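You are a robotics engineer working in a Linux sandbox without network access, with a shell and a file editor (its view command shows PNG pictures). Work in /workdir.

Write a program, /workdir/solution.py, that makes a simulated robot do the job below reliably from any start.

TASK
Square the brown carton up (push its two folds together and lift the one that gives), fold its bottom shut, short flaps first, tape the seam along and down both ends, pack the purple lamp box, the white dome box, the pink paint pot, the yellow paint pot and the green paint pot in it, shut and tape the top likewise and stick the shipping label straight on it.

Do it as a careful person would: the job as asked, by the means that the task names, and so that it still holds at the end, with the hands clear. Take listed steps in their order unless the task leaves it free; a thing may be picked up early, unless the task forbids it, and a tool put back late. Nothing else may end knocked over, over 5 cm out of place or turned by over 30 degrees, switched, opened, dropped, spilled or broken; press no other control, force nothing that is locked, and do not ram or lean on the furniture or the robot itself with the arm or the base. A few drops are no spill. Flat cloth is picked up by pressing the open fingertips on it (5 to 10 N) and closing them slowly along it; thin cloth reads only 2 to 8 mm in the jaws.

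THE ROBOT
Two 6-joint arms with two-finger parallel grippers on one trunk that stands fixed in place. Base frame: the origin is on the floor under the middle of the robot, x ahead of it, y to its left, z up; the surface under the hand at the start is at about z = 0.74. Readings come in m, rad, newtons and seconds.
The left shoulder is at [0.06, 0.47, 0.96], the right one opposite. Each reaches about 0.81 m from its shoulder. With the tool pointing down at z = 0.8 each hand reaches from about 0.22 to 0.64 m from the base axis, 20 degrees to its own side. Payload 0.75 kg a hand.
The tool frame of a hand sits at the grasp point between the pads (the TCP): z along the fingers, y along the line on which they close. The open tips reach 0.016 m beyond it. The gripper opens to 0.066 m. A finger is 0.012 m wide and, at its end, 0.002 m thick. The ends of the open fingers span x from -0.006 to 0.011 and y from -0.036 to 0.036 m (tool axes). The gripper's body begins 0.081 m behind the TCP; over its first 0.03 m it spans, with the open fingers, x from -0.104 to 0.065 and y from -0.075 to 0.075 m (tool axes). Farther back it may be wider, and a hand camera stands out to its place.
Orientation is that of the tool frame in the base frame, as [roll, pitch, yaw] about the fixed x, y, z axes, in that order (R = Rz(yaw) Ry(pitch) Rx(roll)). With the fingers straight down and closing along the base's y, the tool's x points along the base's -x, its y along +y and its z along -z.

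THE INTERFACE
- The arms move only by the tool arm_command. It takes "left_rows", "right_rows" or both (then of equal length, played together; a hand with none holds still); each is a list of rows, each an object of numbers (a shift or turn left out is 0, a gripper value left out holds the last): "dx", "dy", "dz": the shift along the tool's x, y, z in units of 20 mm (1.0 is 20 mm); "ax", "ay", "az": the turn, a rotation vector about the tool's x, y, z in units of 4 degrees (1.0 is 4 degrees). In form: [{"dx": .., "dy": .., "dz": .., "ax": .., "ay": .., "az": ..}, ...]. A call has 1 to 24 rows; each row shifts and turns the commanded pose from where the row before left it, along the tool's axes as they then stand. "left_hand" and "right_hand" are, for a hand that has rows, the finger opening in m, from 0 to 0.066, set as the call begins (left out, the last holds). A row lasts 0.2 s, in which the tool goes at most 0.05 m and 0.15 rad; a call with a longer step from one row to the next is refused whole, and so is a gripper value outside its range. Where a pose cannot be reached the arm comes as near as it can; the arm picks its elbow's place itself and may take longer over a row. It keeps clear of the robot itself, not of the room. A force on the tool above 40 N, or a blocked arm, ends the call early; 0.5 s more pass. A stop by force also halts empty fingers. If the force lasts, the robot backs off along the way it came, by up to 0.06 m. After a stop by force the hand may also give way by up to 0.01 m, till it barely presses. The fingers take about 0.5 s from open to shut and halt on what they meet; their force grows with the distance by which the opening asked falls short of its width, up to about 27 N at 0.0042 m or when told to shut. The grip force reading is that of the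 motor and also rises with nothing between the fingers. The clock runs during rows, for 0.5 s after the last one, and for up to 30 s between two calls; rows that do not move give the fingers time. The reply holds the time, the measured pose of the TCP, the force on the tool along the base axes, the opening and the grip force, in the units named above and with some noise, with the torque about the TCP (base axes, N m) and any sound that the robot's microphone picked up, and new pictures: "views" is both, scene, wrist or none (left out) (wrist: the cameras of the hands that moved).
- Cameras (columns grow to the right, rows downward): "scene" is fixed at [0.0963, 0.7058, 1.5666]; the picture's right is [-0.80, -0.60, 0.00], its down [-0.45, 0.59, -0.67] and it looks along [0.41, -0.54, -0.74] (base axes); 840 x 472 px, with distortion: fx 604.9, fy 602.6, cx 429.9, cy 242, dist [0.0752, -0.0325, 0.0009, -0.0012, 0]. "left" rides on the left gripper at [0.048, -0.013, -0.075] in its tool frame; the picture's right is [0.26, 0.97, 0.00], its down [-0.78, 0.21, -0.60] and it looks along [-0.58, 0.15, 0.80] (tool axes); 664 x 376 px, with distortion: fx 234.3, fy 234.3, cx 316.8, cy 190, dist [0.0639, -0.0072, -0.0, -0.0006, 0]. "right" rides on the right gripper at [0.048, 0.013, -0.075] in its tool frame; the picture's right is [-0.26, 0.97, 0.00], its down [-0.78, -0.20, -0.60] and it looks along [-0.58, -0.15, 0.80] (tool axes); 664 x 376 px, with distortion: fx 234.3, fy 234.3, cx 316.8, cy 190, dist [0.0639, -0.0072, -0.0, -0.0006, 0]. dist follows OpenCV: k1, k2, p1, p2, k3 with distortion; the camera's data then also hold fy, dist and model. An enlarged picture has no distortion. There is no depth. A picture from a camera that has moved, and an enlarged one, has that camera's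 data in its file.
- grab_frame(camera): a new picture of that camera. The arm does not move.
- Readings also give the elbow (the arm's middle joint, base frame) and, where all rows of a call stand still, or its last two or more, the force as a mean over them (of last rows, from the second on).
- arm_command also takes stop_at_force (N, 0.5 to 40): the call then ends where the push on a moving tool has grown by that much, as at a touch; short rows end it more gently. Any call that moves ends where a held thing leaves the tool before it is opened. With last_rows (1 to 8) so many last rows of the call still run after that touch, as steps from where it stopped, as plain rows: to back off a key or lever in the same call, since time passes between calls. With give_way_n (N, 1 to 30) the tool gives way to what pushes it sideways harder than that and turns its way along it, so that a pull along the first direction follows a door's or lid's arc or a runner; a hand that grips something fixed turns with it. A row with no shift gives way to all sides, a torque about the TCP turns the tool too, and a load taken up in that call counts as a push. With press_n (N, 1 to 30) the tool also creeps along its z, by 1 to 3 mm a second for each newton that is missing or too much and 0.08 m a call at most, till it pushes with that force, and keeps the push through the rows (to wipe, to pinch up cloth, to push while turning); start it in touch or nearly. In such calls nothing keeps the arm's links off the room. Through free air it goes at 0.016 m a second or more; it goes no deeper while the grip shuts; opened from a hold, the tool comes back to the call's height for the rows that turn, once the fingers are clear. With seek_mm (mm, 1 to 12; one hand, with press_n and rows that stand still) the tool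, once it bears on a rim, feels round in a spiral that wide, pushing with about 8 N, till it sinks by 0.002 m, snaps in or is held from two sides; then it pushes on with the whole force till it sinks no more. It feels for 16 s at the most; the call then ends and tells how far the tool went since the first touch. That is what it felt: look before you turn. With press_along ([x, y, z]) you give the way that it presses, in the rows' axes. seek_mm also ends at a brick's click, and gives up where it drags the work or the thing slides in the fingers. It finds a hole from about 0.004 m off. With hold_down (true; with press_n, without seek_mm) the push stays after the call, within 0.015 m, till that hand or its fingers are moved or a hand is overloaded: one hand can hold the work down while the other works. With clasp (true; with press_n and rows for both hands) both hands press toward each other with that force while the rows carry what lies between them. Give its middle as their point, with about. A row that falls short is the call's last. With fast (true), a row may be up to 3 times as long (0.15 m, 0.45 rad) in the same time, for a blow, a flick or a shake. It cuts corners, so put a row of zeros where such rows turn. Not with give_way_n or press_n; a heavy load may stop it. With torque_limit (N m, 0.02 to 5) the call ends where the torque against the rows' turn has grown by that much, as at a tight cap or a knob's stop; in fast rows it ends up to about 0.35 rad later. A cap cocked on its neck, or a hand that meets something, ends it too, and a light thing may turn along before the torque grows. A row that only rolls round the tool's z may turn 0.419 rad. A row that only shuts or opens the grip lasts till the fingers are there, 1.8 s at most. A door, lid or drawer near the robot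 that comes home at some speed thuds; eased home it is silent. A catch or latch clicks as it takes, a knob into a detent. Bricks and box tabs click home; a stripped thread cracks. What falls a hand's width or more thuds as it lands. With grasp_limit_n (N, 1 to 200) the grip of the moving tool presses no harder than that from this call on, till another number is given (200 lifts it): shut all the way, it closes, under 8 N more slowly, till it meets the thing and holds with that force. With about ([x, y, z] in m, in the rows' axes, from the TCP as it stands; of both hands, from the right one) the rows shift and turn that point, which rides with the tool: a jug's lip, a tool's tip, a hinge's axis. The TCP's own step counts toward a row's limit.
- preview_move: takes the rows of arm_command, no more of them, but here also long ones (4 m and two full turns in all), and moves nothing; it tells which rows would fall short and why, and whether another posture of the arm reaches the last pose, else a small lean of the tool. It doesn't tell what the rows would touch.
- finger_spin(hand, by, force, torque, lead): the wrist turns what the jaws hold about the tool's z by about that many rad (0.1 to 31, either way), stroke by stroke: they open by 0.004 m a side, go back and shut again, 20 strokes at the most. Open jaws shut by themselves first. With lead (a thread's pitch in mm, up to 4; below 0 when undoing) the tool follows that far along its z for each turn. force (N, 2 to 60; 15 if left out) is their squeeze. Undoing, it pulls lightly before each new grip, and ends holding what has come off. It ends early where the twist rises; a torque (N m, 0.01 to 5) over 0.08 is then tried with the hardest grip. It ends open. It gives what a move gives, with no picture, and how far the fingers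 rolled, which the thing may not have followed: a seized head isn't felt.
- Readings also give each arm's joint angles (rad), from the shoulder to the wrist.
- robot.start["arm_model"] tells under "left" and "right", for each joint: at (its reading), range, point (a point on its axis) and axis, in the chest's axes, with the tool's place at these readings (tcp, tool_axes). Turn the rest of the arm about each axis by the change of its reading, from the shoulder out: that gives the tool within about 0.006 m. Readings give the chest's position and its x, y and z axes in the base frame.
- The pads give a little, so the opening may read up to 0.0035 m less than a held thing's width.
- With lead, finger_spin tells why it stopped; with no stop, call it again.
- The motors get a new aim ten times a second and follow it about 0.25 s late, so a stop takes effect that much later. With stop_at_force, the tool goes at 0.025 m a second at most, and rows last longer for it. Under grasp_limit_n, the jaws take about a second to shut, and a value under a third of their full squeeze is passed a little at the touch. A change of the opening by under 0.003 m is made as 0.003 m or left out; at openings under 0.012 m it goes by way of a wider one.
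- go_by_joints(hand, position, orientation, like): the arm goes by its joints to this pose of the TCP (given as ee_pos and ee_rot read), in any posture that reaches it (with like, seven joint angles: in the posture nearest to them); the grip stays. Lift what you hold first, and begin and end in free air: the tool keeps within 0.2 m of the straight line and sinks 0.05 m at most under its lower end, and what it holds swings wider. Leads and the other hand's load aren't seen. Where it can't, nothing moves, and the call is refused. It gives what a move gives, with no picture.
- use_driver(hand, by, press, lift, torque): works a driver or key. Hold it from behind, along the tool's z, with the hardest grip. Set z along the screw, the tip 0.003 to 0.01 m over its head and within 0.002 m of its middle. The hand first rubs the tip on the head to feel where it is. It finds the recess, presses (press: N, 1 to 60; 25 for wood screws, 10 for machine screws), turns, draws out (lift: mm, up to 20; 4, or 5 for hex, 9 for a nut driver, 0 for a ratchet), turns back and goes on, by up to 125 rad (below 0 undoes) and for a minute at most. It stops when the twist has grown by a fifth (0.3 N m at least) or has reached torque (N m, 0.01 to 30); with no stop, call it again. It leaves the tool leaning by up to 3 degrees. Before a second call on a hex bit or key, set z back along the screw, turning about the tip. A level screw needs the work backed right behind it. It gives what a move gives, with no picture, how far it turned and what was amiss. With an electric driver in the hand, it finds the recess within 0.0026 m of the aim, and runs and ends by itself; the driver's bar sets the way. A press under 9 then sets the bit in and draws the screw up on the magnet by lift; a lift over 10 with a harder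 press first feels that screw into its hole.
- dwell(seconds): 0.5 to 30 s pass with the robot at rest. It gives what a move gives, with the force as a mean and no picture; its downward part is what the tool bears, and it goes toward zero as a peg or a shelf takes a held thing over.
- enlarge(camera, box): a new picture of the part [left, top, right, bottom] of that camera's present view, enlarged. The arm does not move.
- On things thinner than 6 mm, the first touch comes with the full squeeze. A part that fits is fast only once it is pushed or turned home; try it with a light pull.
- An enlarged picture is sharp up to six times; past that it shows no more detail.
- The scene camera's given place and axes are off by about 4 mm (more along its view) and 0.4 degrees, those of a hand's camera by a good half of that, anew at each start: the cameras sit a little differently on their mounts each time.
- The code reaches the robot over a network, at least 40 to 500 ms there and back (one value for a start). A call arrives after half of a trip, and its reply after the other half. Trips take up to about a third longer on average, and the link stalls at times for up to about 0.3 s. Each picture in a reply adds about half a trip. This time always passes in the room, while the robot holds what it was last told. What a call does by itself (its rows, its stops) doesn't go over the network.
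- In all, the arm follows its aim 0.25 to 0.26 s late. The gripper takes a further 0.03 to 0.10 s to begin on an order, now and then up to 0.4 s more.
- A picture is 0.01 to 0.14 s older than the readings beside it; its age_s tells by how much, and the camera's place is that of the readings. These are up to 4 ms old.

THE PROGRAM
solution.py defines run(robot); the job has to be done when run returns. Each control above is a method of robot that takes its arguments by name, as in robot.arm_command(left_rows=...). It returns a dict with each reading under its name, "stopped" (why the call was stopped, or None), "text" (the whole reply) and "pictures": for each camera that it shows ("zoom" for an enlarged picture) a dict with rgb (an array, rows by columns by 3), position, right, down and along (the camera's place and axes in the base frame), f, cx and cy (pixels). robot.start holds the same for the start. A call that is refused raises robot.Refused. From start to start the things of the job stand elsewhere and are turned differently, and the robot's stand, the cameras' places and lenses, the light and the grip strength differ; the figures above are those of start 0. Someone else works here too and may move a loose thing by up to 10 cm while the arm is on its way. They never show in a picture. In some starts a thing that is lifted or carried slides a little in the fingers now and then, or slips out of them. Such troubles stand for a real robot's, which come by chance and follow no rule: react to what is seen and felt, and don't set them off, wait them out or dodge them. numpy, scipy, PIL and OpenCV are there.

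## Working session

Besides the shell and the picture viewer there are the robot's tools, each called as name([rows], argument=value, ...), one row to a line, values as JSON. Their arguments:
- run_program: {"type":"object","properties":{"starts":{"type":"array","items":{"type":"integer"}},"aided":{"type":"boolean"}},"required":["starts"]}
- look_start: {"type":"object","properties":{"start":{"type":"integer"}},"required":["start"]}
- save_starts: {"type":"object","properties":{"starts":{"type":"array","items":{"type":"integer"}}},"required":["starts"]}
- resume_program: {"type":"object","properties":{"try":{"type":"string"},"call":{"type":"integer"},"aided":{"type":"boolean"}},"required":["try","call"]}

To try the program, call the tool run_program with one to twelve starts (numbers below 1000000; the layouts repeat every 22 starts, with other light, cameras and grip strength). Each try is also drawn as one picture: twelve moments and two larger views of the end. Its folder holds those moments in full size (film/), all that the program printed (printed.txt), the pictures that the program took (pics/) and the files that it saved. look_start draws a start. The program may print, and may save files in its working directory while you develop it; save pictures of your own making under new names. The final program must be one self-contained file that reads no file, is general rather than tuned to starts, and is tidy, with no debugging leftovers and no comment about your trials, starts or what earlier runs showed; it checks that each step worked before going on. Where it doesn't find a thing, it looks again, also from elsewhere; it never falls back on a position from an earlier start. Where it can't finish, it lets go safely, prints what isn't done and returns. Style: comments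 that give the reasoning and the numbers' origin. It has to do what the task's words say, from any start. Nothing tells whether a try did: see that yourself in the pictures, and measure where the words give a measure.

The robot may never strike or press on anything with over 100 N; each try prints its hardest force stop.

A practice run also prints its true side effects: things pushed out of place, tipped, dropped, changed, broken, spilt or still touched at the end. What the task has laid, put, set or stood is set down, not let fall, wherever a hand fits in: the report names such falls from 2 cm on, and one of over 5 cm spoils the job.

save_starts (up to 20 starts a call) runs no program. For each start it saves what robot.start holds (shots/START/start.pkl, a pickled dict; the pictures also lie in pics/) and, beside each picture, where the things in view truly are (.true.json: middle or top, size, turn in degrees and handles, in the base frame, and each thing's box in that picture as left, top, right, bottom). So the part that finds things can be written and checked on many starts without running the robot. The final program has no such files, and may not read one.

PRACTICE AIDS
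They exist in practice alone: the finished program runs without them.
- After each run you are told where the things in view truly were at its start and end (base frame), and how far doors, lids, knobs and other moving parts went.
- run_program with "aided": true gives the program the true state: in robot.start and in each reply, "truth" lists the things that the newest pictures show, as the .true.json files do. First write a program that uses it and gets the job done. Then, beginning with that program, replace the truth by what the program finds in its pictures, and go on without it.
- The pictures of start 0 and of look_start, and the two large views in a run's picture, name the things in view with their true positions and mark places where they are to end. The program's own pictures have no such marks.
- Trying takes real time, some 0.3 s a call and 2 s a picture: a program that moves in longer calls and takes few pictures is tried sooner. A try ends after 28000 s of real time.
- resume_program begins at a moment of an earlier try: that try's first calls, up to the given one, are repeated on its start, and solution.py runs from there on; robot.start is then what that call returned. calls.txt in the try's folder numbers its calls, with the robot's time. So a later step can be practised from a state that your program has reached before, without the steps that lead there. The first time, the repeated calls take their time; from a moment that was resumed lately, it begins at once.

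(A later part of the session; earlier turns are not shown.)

```bash
cd /workdir && cat src/d_calib.py src/e_plan.py
```

```text
# --------------------------------------------------------- self-calibration
# The joints read up to 7 degrees off, which puts a fingertip 25 mm from where it is believed. The
# errors are constant through a run, so they can be found from a few pictures of a known shape:
# the flat carton's outline.

def flat_outline():
    """Points round the flat carton's upper face, and the outward direction at each, in its frame."""
    points, outward = [], []
    slabs = {slab.name: slab for slab in Carton(Pose()).slabs()}
    for (wall, end), slab in slabs.items():
        if wall not in ("back", "left"):
            continue
        hx, hy, hz = slab.half
        fold = 1 if wall == "back" else -1            # which end of this wall is a fold of the outline
        edges = [((fold * hx, -hy, 0.004 - hz), (fold * hx, -hy, hz - 0.004), fold * X)] if end == 0 else [
            ((fold * end * hx, -hy, 0.004 - hz), (fold * end * hx, -hy, hz - 0.004), fold * end * X),
            ((0.004 - hx, -hy, hz), (hx - 0.004, -hy, hz), Z)]
        for a, b, out in edges:
            count = int(np.linalg.norm(np.subtract(a, b)) / 0.006)
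            points += list(slab.pose(np.linspace(a, b, count)))
            outward += [slab.pose.R @ out] * count
    return np.array(points), np.array(outward)


def find_flat_carton(view):
    """Slide a rectangle of the flat carton's size over a plan of the card-coloured pixels."""
    cell, x_range, y_range = 0.005, (0.1, 0.8), (-0.5, 0.5)
    plan, _ = view.plan(card_mask(view.rgb).astype(np.float32), TABLE + 0.012, x_range, y_range, cell)
    offsets = np.arange(-54, 55) * cell
    u, v = np.meshgrid(offsets, offsets, indexing="ij")
    best = (-1, 0, 0, 0)
    for yaw in np.radians(np.arange(-60, 61, 3)):
        along, across = np.abs(v * np.cos(yaw) - u * np.sin(yaw)), np.abs(u * np.cos(yaw) + v * np.sin(yaw))
        inner = (along < 0.205) & (across < 0.135)
        rim = (along < 0.225) & (across < 0.155) & ~inner
        score = cv2.filter2D(plan, -1, ((inner - 1.5 * rim) / inner.sum()).astype(np.float32), borderType=cv2.BORDER_CONSTANT)
        i, j = np.unravel_index(score.argmax(), score.shape)
        best = max(best, (score[i, j], x_range[0] + i * cell, y_range[0] + j * cell, yaw))
    return np.array(best[1:]) if best[0] > 0.55 else None


def edge_normals(view, points, outward, along):
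    uv = view.project(points)
    t = view.project(points + along * 1e-3) - uv
    n = np.c_[t[:, 1], -t[:, 0]] / np.maximum(np.linalg.norm(t, axis=1), 1e-9)[:, None]
    return uv, n * np.sign(((view.project(points + outward * 1e-3) - uv) * n).sum(1))[:, None]


def match_outline(view, points, outward, reach):
    """Look across the outline, up to `reach` pixels, for where the lit card ends."""
    if not hasattr(view, "red"):
        view.red = gaussian_filter(view.rgb[..., 0].astype(np.float32), 0.6)
        view.brown = gaussian_filter(brownness(view.rgb), 0.7)
    uv, n = edge_normals(view, points, outward, np.cross(outward, Z))
    s = np.arange(-reach - 4, reach + 4.01, 0.25 if reach < 10 else 0.5)
    k = int(round(1 / (s[1] - s[0])))
    line = uv[:, None] + s[None, :, None] * n[:, None]
    red, brown = view.sample(view.red, line), view.sample(view.brown, line)
    middle = slice(4 * k, -4 * k)
    drop = np.nan_to_num((red[:, 3 * k:-5 * k] - red[:, 5 * k:-3 * k]) / (red[:, 2 * k:-6 * k] + 10))
    beyond_red, beyond = red[:, 8 * k:], brown[:, 8 * k:]
    # Card inside and no card outside; and not black outside either, which would be a finger.
    drop[~((brown[:, 2 * k:-6 * k] > 0.6) & (beyond < 0.45) & (beyond_red > 0.24 * red[:, 2 * k:-6 * k]))] = 0
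    best = drop.argmax(1)
    good = drop.max(1) > 0.12
    return good, uv + s[middle][best][:, None] * n, n


def viewing(hand, p, target, roll=0):
    """The tool's pose at p with the target in a clear part of the hand camera's picture."""
    sight = unit(target - p)
    # The fingers leave the picture clear about 20 degrees off their own direction.
    return Pose(p, turn(sight, -SENSE[hand] * roll) @ axes_zx(sight, (SHOULDER[hand] - p) * [1, 1, 0] - Z * 0.2) @ turn(Y, 20))


def calibration_postures(arm, middle):
    """Postures that show the carton to the hand's camera, with the wrist bent and rolled differently."""
    side, found = -SENSE[arm.hand], []
    for x, y, z, roll in ((0.30, 0.20, 1.08, 0), (0.50, 0.22, 1.02, 40), (0.48, 0.30, 0.93, -10),
                          (0.40, 0.14, 1.00, -50), (0.30, 0.16, 0.94, 20), (0.30, 0.32, 1.00, 70)):
        found += postures(arm.hand, viewing(arm.hand, vec(x, side * y + 0.5 * middle[1], z), middle, roll))[:1]
    return [q for q in found if arm.slack(q) > 0.1 and q[4] > 0.15]


class Calibration:
    """The errors of joints, shoulders and cameras, and the flat carton's place, as fitted to some views."""

    # How far each unknown is expected to be off: cameras from the job's description, arms as measured.
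    ARM = np.r_[np.radians([2, 0.7, 0.7, 4, 2, 4]), 0.004, 0.004, 0.002, [0.002] * 3, [0.004] * 3]
    SPREAD = np.r_[ARM, ARM, 0.004, 0.004, 0.007, [0.007] * 3, 0.05, 0.05, 0.3]

    def __init__(self, rig, views, place):
        self.rig, self.views, self.place = rig, views, place
        self.points, self.outward = flat_outline()
        self.x = np.zeros(len(self.SPREAD))
        self.sightings = []           # for each thing, its views with the direction in which each shows it

    def use(self, x):
        """Put these errors into force. Returns the carton."""
        x = x * self.SPREAD
        for hand, part in zip(HANDS, (x[:15], x[15:30])):
            arm = self.rig.arms[hand]
            arm.offset, arm.mount = part[:6], Pose(part[9:12], from_rotvec(part[12:]))
            SHOULDER[hand] = READ_SHOULDER[hand] + part[6:9]
        self.rig.scene_fix = Pose(x[30:33], from_rotvec(x[33:36]))
        for view in self.views:
            self.rig.place(view)
        return flat_carton(*(self.place + x[36:]))

    def tie(self, top, views_and_points):
        """Note where several views see one point at the height `top`: they must come to agree on it."""
        if len(views_and_points) > 1:
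            self.sightings.append((top, [(view, view.pose.inv()(point)) for view, point in views_and_points]))

    def disagreement(self):
        """How far, in pixels, the sightings of each thing lie from their mean."""
        found = [[]]
        for top, seen in self.sightings:
            eyes, rays = np.array([(view.pose.p, view.pose.R @ ray) for view, ray in seen]).swapaxes(0, 1)
            spots = (eyes + rays * ((top - eyes[:, 2]) / rays[:, 2])[:, None])[:, :2]
            sharp = np.array([view.focal[0] for view, _ in seen]) * -rays[:, 2] / (rays * rays).sum(1)
            found.append(((spots - np.average(spots, 0, sharp ** 2)) * sharp[:, None]).ravel())
        return np.concatenate(found)

    def fit(self, reaches):
        """Match the outline within each reach (pixels) in turn. Returns the share of it that fits in each view."""
        for reach in reaches:
            carton = self.use(self.x)
            matches = [match_outline(view, carton.pose(self.points), self.outward @ carton.pose.R.T,
                                     min(reach, 14) + 2 if view.camera == "scene" else reach) for view in self.views]

            def misses(x):
                world = self.use(x).pose(self.points)
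                return [((view.project(world[good]) - found[good]) * n[good]).sum(1)
                        for view, (good, found, n) in zip(self.views, matches)]

            def errors(x):
                # Neighbouring points of the outline err alike, so each counts for a third only.
                return np.r_[np.concatenate(misses(x)) / 3, self.disagreement() / 0.7]

            for _ in range(2):
                weight = 1 / np.sqrt(1 + (errors(self.x) / max(reach / 15, 0.25)) ** 2) / max(1, reach / 8)
                ties = len(self.disagreement())
                weight[len(weight) - ties:] = 1 / np.sqrt(1 + (self.disagreement() / 2) ** 2)
                self.x = least_squares(lambda x: np.r_[errors(x) * weight, x], self.x, method="lm", max_nfev=130).x
        return np.array([np.sum(np.abs(miss) < 1.2) / len(self.points) for miss in misses(self.x)])


# --------------------------------------------------------------- clearance
# The robot keeps clear of nothing in the room, so every motion is first tried on a model in which
# the arms and the things are sets of boxes.

def block(x, y, z, pose=Pose(), name=""):
    """A box from its ranges, in mm, along the axes of a frame."""
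    ranges = np.array([x, y, z]) / 1000
    return Slab(pose * Pose(ranges.mean(1)), (ranges[:, 1] - ranges[:, 0]) / 2, name)


# Measured on pictures of the arms. The links are numbered as links() returns them.
BODY = [(0, block((-35, 35), (-50, 50), (0, 300))), (0, block((-25, 90), (-50, 50), (265, 335))),
        (1, block((-28, 28), (-50, 50), (-30, 60))), (1, block((-22, 22), (-24, 24), (60, 200))),
        (2, block((-30, 30), (-42, 42), (-110, 25))),
        (3, block((-42, 42), (-42, 42), (-232, -145))), (3, block((-38, 27), (-38, 38), (-145, -100))),
        (3, block((-19, 21), (-77, 77), (-105, -72))),           # the fingers' rail
        (3, block((-112, -60), (-27, 27), (-142, -93))), (3, block((-62, -35), (-18, 18), (-150, -110))),
        (3, block((20, 63), (-26, 26), (-95, -68)))]             # the two cameras and their stalk
# A finger in slices from its tip back: the range along the tool's x, the thickness, the range along z.
FINGER = [((-2, 11), 3, (11, 16)), ((-4, 12), 6, (3, 11)), ((-8, 15), 10, (-7, 3)), ((-12, 18), 14, (-18, -7)),
          ((-16, 21), 19, (-30, -18)), ((-21, 25), 25, (-45, -30)), ((-27, 29), 33, (-72, -45))]
ROOM = [block((190, 1200), (-900, 900), (600, 740), name="table"),
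        block((-300, 195), (-700, 700), (600, 832), name="platform")]


class Shape:
    """Boxes through the moments of a motion: centres and axes by moment and box, and half sizes."""

    def __init__(self, p, R, half):
        self.p, self.R, self.half = p, R, half

    @staticmethod
    def of(*moments):
        return Shape(np.array([[s.pose.p for s in slabs] for slabs in moments]),
                     np.array([[s.pose.R for s in slabs] for slabs in moments]),
                     np.array([s.half for s in moments[0]]))

    @staticmethod
    def arm(hand, q, opening, load=(), tips=0):
        """An arm with what it carries, less the first `tips` slices of its fingers."""
        parts = BODY + [(3, slab) for slab in load]
        for x, thick, z in FINGER[tips:]:
            parts += [(3, block(x, sorted((k * opening * 500, k * (opening * 500 + thick))), z)) for k in (-1, 1)]
        origins, axes = links(hand, np.atleast_2d(q))
        link, local = [i for i, _ in parts], Shape.of([slab for _, slab in parts])
        axes = axes[:, link]
        return Shape(origins[:, link] + (axes @ local.p[0, :, :, None])[..., 0], axes @ local.R, local.half)

    def only(self, boxes):
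        return Shape(self.p[:, boxes], self.R[:, boxes], self.half[boxes])

    def gaps(self, other, most=0.05):
        """For each moment the least gap to another shape: below zero where they overlap."""
        count = max(len(self.p), len(other.p))
        pa, Ra, pb, Rb = (np.broadcast_to(v, (count,) + v.shape[1:]) for v in (self.p, self.R, other.p, other.R))
        # Only pairs whose one box comes near the ball round the other are worked out in full.
        local = pa[:, None] @ Rb - (pb[:, :, None] @ Rb)
        outside = np.maximum(np.abs(local) - other.half[:, None], 0)
        k, j, i = np.nonzero((outside * outside).sum(-1) < (most + np.linalg.norm(self.half, axis=1)) ** 2)
        a, b = self.half[i], other.half[j]
        M = np.swapaxes(Ra[k, i], 1, 2) @ Rb[k, j]
        t = ((pb[k, j] - pa[k, i])[:, None] @ Ra[k, i])[:, 0]
        A, u, v = np.abs(M), [1, 2, 0], [2, 0, 1]
        # Two boxes are apart by the widest gap along a face's normal or across two edges.
        faces = np.maximum(np.abs(t) - a - (A @ b[..., None])[..., 0],
                           np.abs(t[:, None] @ M)[:, 0] - b - (a[:, None] @ A)[:, 0])
        edges = (np.abs(t[:, v, None] * M[:, u] - t[:, u, None] * M[:, v])
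                 - a[:, u, None] * A[:, v] - a[:, v, None] * A[:, u]
                 - b[:, None, u] * A[:, :, v] - b[:, None, v] * A[:, :, u] - 1e-5) / np.sqrt(np.maximum(1 - M * M, 1e-9))
        least = np.full(count, most)
        np.minimum.at(least, k, np.maximum(faces.max(1), edges.max((1, 2))))
        return least


def self_gaps(shape):
    """Gaps between a hand (past its wrist) and its own upper arm."""
    return shape.only(slice(7, None)).gaps(shape.only(slice(0, 3)))


def between(a, b, step=0.04):
    """Joint angles from a to b, close enough that no part of the arm moves more than about 2 cm."""
    count = int(np.abs((b - a) * [1, 1, 0.8, 0.45, 0.45, 0.3]).max() / step) + 2
    return np.linspace(a, b, count)


def strain(arm, q):
    """A cost for postures near the joints' stops, near full stretch or with the wrist straight."""
    read = q - arm.offset
    room = np.min([(read - JOINT_MIN).min(-1), (JOINT_MAX - read).min(-1),
                   0.5 * (read[..., 2] - 0.25), np.abs(read[..., 4]) + 0.05], axis=0)
    return np.where(room > 0.1, 3 * np.maximum(1 - room / 0.45, 0) ** 2, np.inf)


def crowding(gap, least=0.004, ample=0.022):
    """A cost for coming close to things."""
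    return np.where(gap > least, 8 * np.maximum(1 - (gap - least) / (ample - least), 0) ** 2, np.inf)


def all_tracks(arm, poses, cost, price=0.0, near=None):
    """For each run of poses (by candidate and step) its joint track and its cost.

    cost(q, step) prices postures; a run costs its own price and that of its dearest step."""
    q = inverse(arm.hand, poses.p, poses.R)
    count, q = q.shape[1], q.reshape(-1, *q.shape[2:])
    total = strain(arm, q).max(1) + np.resize(price, len(q))
    total[np.abs(np.diff(q, axis=1)).max((1, 2), initial=0) > 0.9] = np.inf
    if near is not None:
        total += 0.1 * np.nan_to_num(np.linalg.norm(q[:, 0] - near, axis=1))
    crowded = np.zeros(len(q))
    for step in range(q.shape[1]):
        alive = np.nonzero(np.isfinite(total + crowded))[0]
        if len(alive):
            crowded[alive] = np.maximum(crowded[alive], cost(q[alive, step], step))
    # Each run was tried with the wrist bent either way.
    better = np.argmin((total + crowded).reshape(2, count), 0) * count + np.arange(count)
    return q[better], (total + crowded)[better]


def best_track(arm, poses, cost, price=0.0, near=None):
    """The index, joint track and cost of the cheapest of these runs."""
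    tracks, costs = all_tracks(arm, poses, cost, price, near)
    best = np.argmin(costs)
    if not np.isfinite(costs[best]):
        raise Trouble(f"the {arm.hand} hand finds no room")
    return best, tracks[best], costs[best]


def best_chain(arm, stages, keep=2500):
    """The cheapest smooth track that takes one of the poses of each stage, and its dearest step.

    A stage is an array of poses, their prices and a function that prices postures."""
    layers = []
    for poses, price, cost in stages:
        q = inverse(arm.hand, poses.p, poses.R).reshape(-1, 6)
        own = strain(arm, q) + np.resize(price, len(q))
        alive = np.isfinite(own)
        q, own = q[alive], own[alive] + (cost(q[alive]) if alive.any() else 0)
        kept = np.argsort(own)[:min(keep, np.isfinite(own).sum())]
        if len(kept) == 0:
            raise Trouble(f"the {arm.hand} hand finds no room")
        q, own, total, source = q[kept], own[kept], own[kept], None
        if layers:
            leap = cdist(q, layers[-1][0], "sqeuclidean")
            ways = layers[-1][2] + np.where((leap < 0.8) & (np.outer(q[:, 4], layers[-1][0][:, 4]) > 0), 6 * leap, np.inf)
            total, source = own + ways.min(1), ways.argmin(1)
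        layers.append((q, own, total, source))
    best, track, dearest = np.argmin(layers[-1][2]), [], 0
    if not np.isfinite(layers[-1][2][best]):
        raise Trouble(f"the {arm.hand} hand finds no smooth way")
    for q, own, _, source in layers[::-1]:
        track.insert(0, q[best])
        dearest, best = max(dearest, own[best]), None if source is None else source[best]
    return np.array(track), dearest


def route(arm, goal, gaps, seed=0):
    """Joint angles to go by on a clear way to the goal; gaps(q) tells the clearance of postures."""
    start, random = arm.q, np.random.default_rng(seed)
    ends = gaps(np.array([start, goal]))

    def shortfall(way):
        """How far the way comes within 25 mm of things; near its ends it may be as close as they are."""
        q = np.concatenate([between(a, b) for a, b in zip([start] + way, way)])
        far = [np.abs(q - end).max(1) for end in (start, goal)]
        wanted = np.min([np.full(len(q), 0.025)] + [gap - 0.002 + 0.06 * d for gap, d in zip(ends, far)], axis=0)
        return np.max(wanted - gaps(q))

    best = (shortfall([goal]), [goal])
    for spread in (0.25, 0.4, 0.6, 0.8, 1.0):
        if best[0] <= 0 or (best[0] < 0.008 and spread > 0.5):
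            break
        ways = []
        for shares in [[0.5], [0.15, 0.85]] * 40:
            # Ways round things mostly lead over them, with the upper arm leaning back.
            shift = (random.normal(size=6) * [0.6, 0.5, 0.6, 0.8, 0.8, 0.5] - [0, 0.5, 0.3, 0, 0, 0]) * spread
            vias = [start + (goal - start) * t + shift + random.normal(size=6) * 0.25 * spread for t in shares]
            if min(map(arm.slack, vias)) > 0.1:
                ways.append(vias + [goal])
        ways = [way for way in ways if gaps(np.array(way[:-1])).min() > 0.03]
        ways.sort(key=lambda way: np.linalg.norm(np.diff([start] + way, axis=0), axis=1).sum())
        for way in ways[:25]:
            best = min(best, (shortfall(way), way), key=lambda tried: tried[0])
            if best[0] <= 0:
                break
    if best[0] > 0.015:
        raise Trouble(f"no clear way was found for the {arm.hand} arm")
    return best[1]
```

```bash
cd /workdir && cat src/f_see.py src/g_cell.py
```

```text
# ---------------------------------------------------------- finding things
# A thing is known by the colour and the outline of its top. Sizes (mm) are measured on pictures.

SIZES = {"lamp": (105, 36, 32), "dome": (52, 52, 40), "pink": (46, 46, 40), "yellow": (46, 46, 40),
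         "green": (46, 46, 40), "label": (76, 114, 0)}
HEIGHTS = {"gun": 0.029, "label": 0.075, **{name: SIZES[name][2] / 2000 for name in ("lamp", "dome", "pink", "yellow", "green")}}
SYMMETRY = {"lamp": 180, "dome": 90, "pink": 10, "yellow": 10, "green": 10, "label": 180, "gun": 360}
# Hue (degrees), how far it may be off, and the least saturation. The other things are white.
COLOURS = {"pink": (-23, 14, 0.3), "yellow": (48, 9, 0.42), "green": (136, 25, 0.24), "lamp": (270, 22, 0.16), "gun": (2, 9, 0.25)}


def rectangle(x, y, top, drop):
    """An outline as rows of point, outward direction and the depth of the side below it."""
    rows = []
    for out in (X, Y, -X, -Y):
        along = np.cross(Z, out)
        half = vec(np.ptp(x), np.ptp(y), 0) / 2000
        length = abs(along @ half) - 0.004
        for t in np.linspace(-length, length, int(length / 0.004) + 3):
            rows.append(np.r_[vec(np.mean(x), np.mean(y), top) / 1000 + out * half + along * t, out, drop / 1000])
    return np.array(rows)


def circle(x, y, top, radius):
    out = turn(Z, np.arange(0, 360, 15)) @ X
    return np.c_[(vec(x, y, top) + out * radius) / 1000, out, np.zeros(len(out))]


OUTLINES = {name: rectangle((-a / 2, a / 2), (-b / 2, b / 2), c / 2, c) for name, (a, b, c) in SIZES.items()}
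OUTLINES.update({pot: circle(0, 0, 20, 16.5) for pot in ("pink", "yellow", "green")})
OUTLINES["gun"] = np.r_[rectangle((-153, -23.5), (-28.5, -6), 16, 42), circle(35, 9.3, 26, 35.5)]
ANCHORS = {"gun": vec(-0.088, -0.017, 0)}        # the gun's coloured patch is its handle


def likeness(view, name):
    """A picture that steps up by about 1 from the surroundings to a thing's colour."""
    rgb = cv2.GaussianBlur(view.rgb.astype(np.float32) / 255, (0, 0), 0.7)
    if name not in COLOURS:
        return np.log(np.maximum(rgb.min(2), 0.2)) / 0.4
    hue, spread, least = COLOURS[name]
    h, s, v = cv2.split(cv2.cvtColor(rgb, cv2.COLOR_RGB2HSV))
    near = (spread - np.abs((h - hue + 180) % 360 - 180)) / 4
    return 1.5 * np.clip(np.min([near + 0.5, (s - least) / 0.16 + 0.5, (v - 0.18) / 0.1], axis=0), 0, 1)


def patches(view, name, image, height):
    """The middles of the patches in a picture that could be this thing, with its middle at that height."""
    top, found = height + OUTLINES[name][0, 2], []
    area = 0.003 if name == "gun" else np.prod(np.ptp(OUTLINES[name][:, :2], axis=0))
    for level in [0.7] if name in COLOURS else np.log([0.8, 0.62, 0.48]) / 0.4:
        mask = cv2.morphologyEx((image > level).astype(np.uint8), cv2.MORPH_OPEN, np.ones((2, 2)))
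        for contour in cv2.findContours(mask, cv2.RETR_EXTERNAL, cv2.CHAIN_APPROX_SIMPLE)[0]:
            hull = cv2.convexHull(contour)[:, 0]
            if len(hull) > 3 and (view.rays(hull)[:, 2] < -0.1).all():
                (x, y), sides, _ = cv2.minAreaRect(view.at_height(hull, top)[:, :2].astype(np.float32))
                if (0.3 < np.prod(sides) / area < 4 and 0.19 < x < 0.8 and abs(y) < 0.8
                        and all(np.hypot(x - p[0], y - p[1]) > 0.01 for p in found)):
                    found.append(vec(x, y, height))
    return found


def contrast(view, image, outline, poses, width):
    """For each pose, how much of the outline has the colour just within it and not just without."""
    points, out = poses[:, None](outline[:, :3]), apply(poses.R[:, None], outline[:, 3:6])
    # A side that faces the camera may have the colour too, so there the thing ends at the side's foot.
    faced = ((view.pose.p - points) * out).sum(-1) > 0
    inner, outer = (view.sample(image, view.project(p.reshape(-1, 3))).reshape(faced.shape) for p in (
        points - out * width, points + out * width - Z * (faced * outline[:, 6])[..., None]))
    return np.tanh(np.nan_to_num(inner - outer)).mean(1)


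def fit_thing(view, image, name, middle):
    """The pose near this middle at which the thing's outline fits best, and how well (0 to 1)."""
    outline, anchor = OUTLINES[name], ANCHORS.get(name, np.zeros(3))
    pixel = np.linalg.norm(middle - view.pose.p) / view.focal[0]
    yaw, yaws = 0.0, np.arange(0, SYMMETRY[name], 6.0) if SYMMETRY[name] > 10 else np.zeros(1)
    for step in (0.005, 0.002, 0.001, 0.0005):
        dx, dy, turns = grid(np.arange(-3, 4) * step, np.arange(-3, 4) * step, yaw + yaws)
        poses = Pose(middle + np.c_[dx, dy, 0 * dx], turn(Z, turns))
        best = contrast(view, image, outline, poses * Pose(-anchor), max(step, pixel)).argmax()
        middle, yaw, yaws = poses.p[best], turns[best], np.arange(-3, 4) * step * 300 * (len(yaws) > 1)
    if name == "label":
        yaw = yaw % 180 - 180         # its free end, along its -y, is the one toward the robot
    pose = Pose(middle, turn(Z, yaw)) * Pose(-anchor)
    return contrast(view, image, outline, pose[None], max(0.002, 1.5 * pixel))[0], pose


def find_thing(name, views, last=None):
    """The thing's pose from the view that shows it best, or None. It is likelier to be near its last pose."""
    best, height = (0.5, None), last.p[2] if last else TABLE + HEIGHTS[name]
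    for view in views:
        image = likeness(view, name)
        for middle in patches(view, name, image, height) + ([last(ANCHORS.get(name, np.zeros(3)))] if last else []):
            fit, pose = fit_thing(view, image, name, middle)
            best = max(best, (fit - (last.gap(pose)[0] if last else 0), pose), key=lambda found: found[0])
    if last and best[1]:
        alike = best[1] * Pose(R=turn(Z, np.arange(0, 360, SYMMETRY[name])))
        return alike[np.argmax(alike.R[:, :, 0] @ last.R[:, 0])]
    return best[1]


def find_notice(views):
    """The foot of the instruction sheet that stands at the back of the table: 420 mm of white edge."""
    edge = np.array([(0, y, 0, -1, 0, 0, 0) for y in np.linspace(-0.205, 0.205, 30)])
    x, y, yaw = grid(np.arange(0.55, 0.95, 0.005), np.arange(-0.2, 0.21, 0.02), np.arange(-20, 21, 2))
    poses = Pose(np.c_[x, y, 0 * x + TABLE], turn(Z, yaw))
    fits = np.max([contrast(view, likeness(view, "notice"), edge, poses, 0.005) for view in views], axis=0)
    return poses[fits.argmax()] if fits.max() > 0.5 else None


# ------------------------------------------------------- finding the carton

class Silhouette:
    """A view's card-coloured pixels, redrawn as a small picture without distortion round a point."""
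    SIZE, FIELD = 256, 0.3            # pixels, and metres to either side of that point

    def __init__(self, view, middle, arms):
        self.eye = Pose(view.pose.p, axes_zy(middle - view.pose.p, -Z))
        self.focal = self.SIZE / 2 * np.linalg.norm(middle - view.pose.p) / self.FIELD
        row, column = grid(*[(np.arange(self.SIZE) - self.SIZE / 2) / self.focal] * 2)
        uv = view.project(self.eye(np.c_[column, row, 0 * row + 1])).reshape(self.SIZE, self.SIZE, 2).astype(np.float32)
        # Card in deep shade cannot be told from the arms, and where an arm is the card may be hidden.
        layers = np.dstack([(brownness(view.rgb) - 0.25) / 0.4, (view.rgb.max(2) - 45.0) / 20]).clip(0, 1).astype(np.float32)
        self.card, lit = cv2.split(cv2.remap(cv2.GaussianBlur(layers, (0, 0), 0.4 * view.focal[0] / self.focal), uv, None, cv2.INTER_LINEAR))
        front = [slab for slab in arms if np.linalg.norm(slab.pose.p - self.eye.p) < np.linalg.norm(middle - self.eye.p) + 0.15]
        self.known = cv2.erode(lit, np.ones((3, 3))) * np.maximum(self.card, cv2.dilate(self.draw(front), np.ones((5, 5))) == 0)

    def draw(self, slabs, fine=3):
        picture = np.zeros((self.SIZE * fine,) * 2, np.uint8)
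        for corners in self.eye.inv()(np.array([slab.corners() for slab in slabs]).reshape(-1, 8, 3)):
            if corners[:, 2].min() > 0.02:
                uv = (corners[:, :2] / corners[:, 2:] * self.focal + self.SIZE / 2 + 0.5) * fine - 0.5
                cv2.fillConvexPoly(picture, cv2.convexHull(np.rint(uv * 16).astype(np.int32)), 255, cv2.LINE_8, 4)
        return cv2.resize(picture, (self.SIZE,) * 2, interpolation=cv2.INTER_AREA).astype(np.float32) / 255

    def misfit(self, slabs, blur):
        difference = cv2.GaussianBlur(((self.draw(slabs) - self.card) * self.known).astype(np.float32), (0, 0), blur)
        return difference[::int(blur), ::int(blur)].ravel() * int(blur)


def fit_carton(carton, silhouettes, free):
    """Slide, turn and shear the carton and swing its free flaps till it covers just the card in the pictures.

    Returns it, with the share of its area that does not agree with them."""
    def varied(x):
        pose = carton.pose.turned(Z, x[2], carton.middle.p).shifted((x[0] / 1000, x[1] / 1000, 0))
        return Carton(pose, carton.opened + x[3] * shears, carton.flaps).folded(
            {flap: carton.flaps[flap] + angle for flap, angle in zip(free, x[4:])})

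    def misfit(x, blur):
        slabs = varied(x).slabs()
        return np.concatenate([silhouette.misfit(slabs, blur) for silhouette in silhouettes])

    shears = carton.opened > FLAT and carton.flaps["front", -1] < 45       # a shut bottom holds the tube square
    x, steps = np.zeros(4 + len(free)), np.r_[2, 2, 0.8, 1, [2] * len(free)]
    stiffness = np.r_[0.001, 0.001, 0.003, 0.1, [0.02] * len(free)]       # a weak pull toward what is expected
    for blur in (12, 12, 8, 8, 5, 0, 3, 3, 1.5, 1.5):
        if not blur:
            # A flap that is far from where it should be gives no slope to follow, so each is tried all round.
            for k, flap in enumerate(free, 4):
                tries = np.r_[x[k], np.arange(-70, 100, 15) - carton.flaps[flap]]
                x[k] = min(tries, key=lambda a: np.sum(misfit(np.r_[x[:k], a, x[k + 1:]], 3) ** 2) + stiffness[k] * a * a)
            continue
        now = misfit(x, blur)
        slopes = np.array([misfit(x + step, blur) - misfit(x - step, blur) for step in np.diag(steps)]) / (2 * steps[:, None])
        held = stiffness + (np.arange(len(x)) > 2) * 100 * (blur > 5)
        x -= np.linalg.solve(slopes @ slopes.T + np.diag(held), slopes @ now + stiffness * x)
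    slabs = varied(x).slabs()
    drawn = [silhouette.draw(slabs) * silhouette.known for silhouette in silhouettes]
    return varied(x), sum((d * (1 - s.card)).sum() for d, s in zip(drawn, silhouettes)) / (sum(d.sum() for d in drawn) + 1)


# ------------------------------------------------------------ the work cell

ITEMS = ("lamp", "dome", "pink", "yellow", "green")
STATIONS = {-1: (0.39, -0.03, np.radians(132)), 1: (0.39, 0.0, np.radians(140))}

GUN = [block((-153, -22), (-29, -6), (-22, 18)), block((-17, 91), (-28, 46), (-29, 29)),
       block((0, 74), (-45, 63), (-29, 29)), block((-40, 95), (-47, 20), (-29, -25)),
       block((80, 122), (-56, 20), (-29, 27)), block((116, 152), (-66, -27), (-29, 27))]
ROLLER, ROLLER_RADIUS = vec(0.140, -0.054, 0), 0.012
PARTS = {name: [Slab(Pose(), np.array(size) / 2000)] for name, size in SIZES.items()}
PARTS["gun"] = GUN
PARTS["feeder"] = [block((-60, 60), (-33, 85), (-75, -1))]       # in the frame of its label
PARTS["notice"] = [block((0, 100), (-215, 215), (0, 300), Pose(R=turn(Y, 15)))]
PARTS.update({pot: [Slab(Pose(R=turn(Z, a)), (0.023, 0.0095, 0.02)) for a in (0, 45, 90, 135)] for pot in ("pink", "yellow", "green")})
SLOTS = {"dome": (-0.02, -0.053, 0, (-10, 0, 10)), "pink": (0.023, -0.004, 0, (0,)), "yellow": (-0.023, 0.025, 0, (0,)),
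         "green": (0.023, 0.054, 0, (0,)), "lamp": (0, 0, 0.04, (80, 90, 100))}


def placed(pose, slabs):
    return [Slab(pose * slab.pose, slab.half, slab.name) for slab in slabs]


def leanings(most=60, step=10, spin=15):
    """Tool axes that lean up to `most` degrees any way from straight down, at any roll."""
    a, b, roll = grid(np.arange(-most, most + 1, step), np.arange(-most, most + 1, step), np.arange(0, 360, spin))
    near = np.hypot(a, b) <= most
    return from_rotvec(np.radians(np.c_[a, b, 0 * a][near])) @ turn(Z, roll[near]) @ DOWN


def tip_at(point, R):
    return Pose(point - R @ TIP, R)


def touching(point, push, R, opening=0.0):
    """The tool's pose when the foremost corner of its fingertips just touches a face."""
    corner = 0.0055 * np.abs(R[..., 0] @ push) + (opening / 2 + 0.002) * np.abs(R[..., 1] @ push)
    return tip_at(point - corner[..., None] * push, R)


GUN_GRIP = tip_at(vec(-0.034, -0.017, -0.019), turn(Y, -12) @ DOWN @ turn(Z, 180))


class Cell(Rig):
    """The robot with what it knows of the things round it."""

    def __init__(self, robot):
        super().__init__(robot)
        self.blank()

    def blank(self):
        self.things = {}
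        self.carton = None
        self.room = list(ROOM)
        self.gun_held = GUN_GRIP.inv()
        self.heard = ""

    def obstacles(self, hand, without=(), other_arm=True):
        slabs = self.room + [slab for name, pose in self.things.items() if name not in without
                             for slab in placed(pose, PARTS[name])]
        if self.carton and "carton" not in without:
            slabs = slabs + [slab for slab in self.carton.slabs() if slab.name not in without]
        if other_arm:
            other = self.left if hand == "right" else self.right
            slabs = slabs + self.sweep(other.hand, other.q, max(other.width, 0.02), other.load)
        return slabs

    @staticmethod
    def sweep(hand, q, opening, load=()):
        """The boxes that an arm fills at these postures."""
        shape = Shape.arm(hand, q, opening, load)
        return [Slab(Pose(p, R), half) for ps, Rs in zip(shape.p, shape.R) for p, R, half in zip(ps, Rs, shape.half)]

    def gaps(self, hand, slabs, opening, load=None, tips=0):
        """A function that tells how near an arm comes to these boxes, or to itself, at postures."""
        fixed, load = Shape.of(slabs), self.arms[hand].load if load is None else load

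        def least(q):
            shape = Shape.arm(hand, q, opening, load, tips)
            return np.minimum(shape.gaps(fixed, 0.04), self_gaps(shape))
        return least

    def go(self, hand, q, opening=None, speed=0.2, spin=38, without=()):
        """Take an arm to a posture by a clear way."""
        arm = self.arms[hand]
        widest = max(self.opening(hand), opening or 0)
        way = route(arm, q, self.gaps(hand, self.obstacles(hand, without), widest))
        self.travel(hand, way, speed=speed, spin=spin, widths={hand: opening})

    def resting(self, hand):
        """A raised posture in which the arm hides least of the table from the scene camera."""
        eye = self.scene.given.p
        table = np.stack(grid(np.arange(0.28, 0.66, 0.06), np.arange(-0.56, 0.57, 0.07), [TABLE]), -1)
        station = np.stack(grid(np.arange(0.24, 0.61, 0.06), np.arange(-0.18, 0.19, 0.06), [0.8, 1.0]), -1)

        def cost(q):
            slabs = self.sweep(hand, q, OPEN)
            hidden = np.any([slab.crossed(eye, np.r_[table, station], 0.01) for slab in slabs], axis=0)
            return hidden.sum() - 8 * q[0] - 5 * q[1] + 1000 * (min(slab.distance(eye[None])[0] for slab in slabs) < 0.12)
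        return min((vec(waist, lean, 1.5 - lean, 0, 1.4, 0) for waist in np.arange(-1.4, 0.3, 0.2) for lean in (-0.3, -0.55, -0.8)), key=cost)

    def park(self, hand, opening=None):
        if np.abs(self.arms[hand].q - self.rests[hand]).max() > 0.2:
            self.go(hand, self.rests[hand], opening)

    def look_from(self, hand, q):
        return self.view(hand, self.move(**{hand: q}, speed=0.2, hold=1, views="wrist")["pictures"][hand])

    def survey(self):
        """Calibrate the arms on the flat carton and find everything on the table."""
        self.rests = {hand: self.resting(hand) for hand in HANDS}
        for hand in HANDS:
            self.jump(hand, self.arms[hand].q - [0, 0.02, 0, 0, 0, 0])
        for _ in range(3):
            self.move(self.rests["left"], self.rests["right"], speed=0.2)
            whole = self.look("scene")
            place = find_flat_carton(whole)
            if place is None:
                self.rests = {hand: q - [0.3, 0, 0, 0, 0, 0] for hand, q in self.rests.items()}
                continue
            middle = vec(*place[:2], TABLE + 0.01)
            views = [self.look("scene", Slab(Pose(middle), (0.2, 0.27, 0)).corners())]
            sides = [whole] + [self.look("scene", block((220, 750), sorted((k * 100, k * 680)), (740, 800)).corners()) for k in (1, -1)]
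            for hand in HANDS:
                views += [self.look_from(hand, q) for q in calibration_postures(self.arms[hand], middle)]
                side = vec(1, -SENSE[hand], 1)
                sides += [self.look_from(hand, postures(hand, viewing(hand, p * side, target * side, roll))[0])
                          for p, target, roll in (((0.36, 0.36, 1.0), (0.5, 0.38, TABLE), 0), ((0.42, 0.3, 1.02), (0.47, 0.5, TABLE), -70))]
                self.move(**{hand: self.rests[hand]}, speed=0.2)
            reads = {hand: arm.q - arm.offset for hand, arm in self.arms.items()}
            calibration = Calibration(self, views, place)
            shares = calibration.fit((45, 30, 18, 10, 5, 3))
            calibration.views = views = views + sides
            calibration.use(calibration.x)
            found = {name: find_thing(name, views[::-1]) for name in OUTLINES}
            for name in ("pink", "yellow", "green", "dome", "label"):
                if found[name]:
                    fits = [(view, *fit_thing(view, likeness(view, name), name, found[name].p)) for view in views
                            if view.inside(view.project(found[name].p), 10).all()]
                    top = Z * OUTLINES[name][0, 2]
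                    calibration.tie(found[name].p[2] + top[2], [(view, pose.p + top) for view, fit, pose in fits if fit > 0.78])
            log("ties", [len(seen) for _, seen in calibration.sightings], calibration.disagreement().std(), np.round(shares, 2))
            calibration.fit((3, 3))
            log("ties", calibration.disagreement().std(), np.round(calibration.x * calibration.SPREAD, 4))
            self.carton = calibration.use(calibration.x)
            for hand, arm in self.arms.items():
                arm.q = reads[hand] + arm.offset
            self.views = views
            # All views agree on the carton unless it was moved meanwhile.
            if shares.min() > 0.25:
                break
        else:
            raise Trouble("the flat carton was not found")
        self.things = {name: find_thing(name, sides) or find_thing(name, views) for name in OUTLINES}
        self.things["feeder"] = self.things["label"]
        self.things["notice"] = find_notice(sides)
        self.bound_table()

    def bound_table(self):
        """The table reaches at least as far toward the robot as the things that stand on it."""
        feet = [slab for name in (*ITEMS, "feeder") for slab in placed(self.things[name], PARTS[name])]
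        self.edge = min([slab.corners()[:, 0].min() for slab in feet] + [slab.corners()[:, 0].min() + 0.015 for slab in self.carton.slabs()])

    def silhouette(self, view):
        arms = [slab for hand in HANDS for slab in self.sweep(
            hand, view.read[hand] + self.arms[hand].offset, view.opening[hand], self.arms[hand].load)]
        return Silhouette(view, self.carton.middle.p, arms)

    def see_carton(self, free=(), hands=()):
        """Measure the carton anew, with the angles of the `free` flaps. Tells whether it has shifted."""
        views = [self.look("scene", Slab(Pose(self.carton.middle.p), (0.24, 0.3, 0.12)).corners())] + [self.look(hand) for hand in hands]
        carton, misfit = fit_carton(self.carton, [self.silhouette(view) for view in views], free)
        self.saw(views, carton, misfit, free)
        if misfit > 0.05:
            raise Trouble("the carton is not as it should be")
        distance, angle = self.carton.middle.gap(carton.middle)
        self.carton = carton
        return distance > 0.008 or angle > 3

    def see_thing(self, name, hand):
        """Measure a thing anew with the camera of the hand that is about to take it. Returns its shift."""
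        last, seen = self.things[name], find_thing(name, [self.look(hand)], self.things[name])
        self.saw_thing(name, seen)
        if seen is None:
            raise Trouble(f"the {name} is not where it was")
        self.things[name] = seen
        return seen * last.inv()

    def settle(self, hand):
        """Take out what the joints still lack of their aim."""
        arm = self.arms[hand]
        for _ in range(3):
            if self.at(hand).gap(arm.aim)[0] < 0.0015:
                break
            arm.trim = np.clip(arm.trim + 0.9 * (arm.q - self.joints(hand)), -0.03, 0.03)
            self.play({hand: [arm.q] * 2})

    def bears(self, hand):
        """The torque from outside on each joint, told by how far it is held off its aim."""
        return (self.joints(hand) - self.arms[hand].q) / GIVE
```

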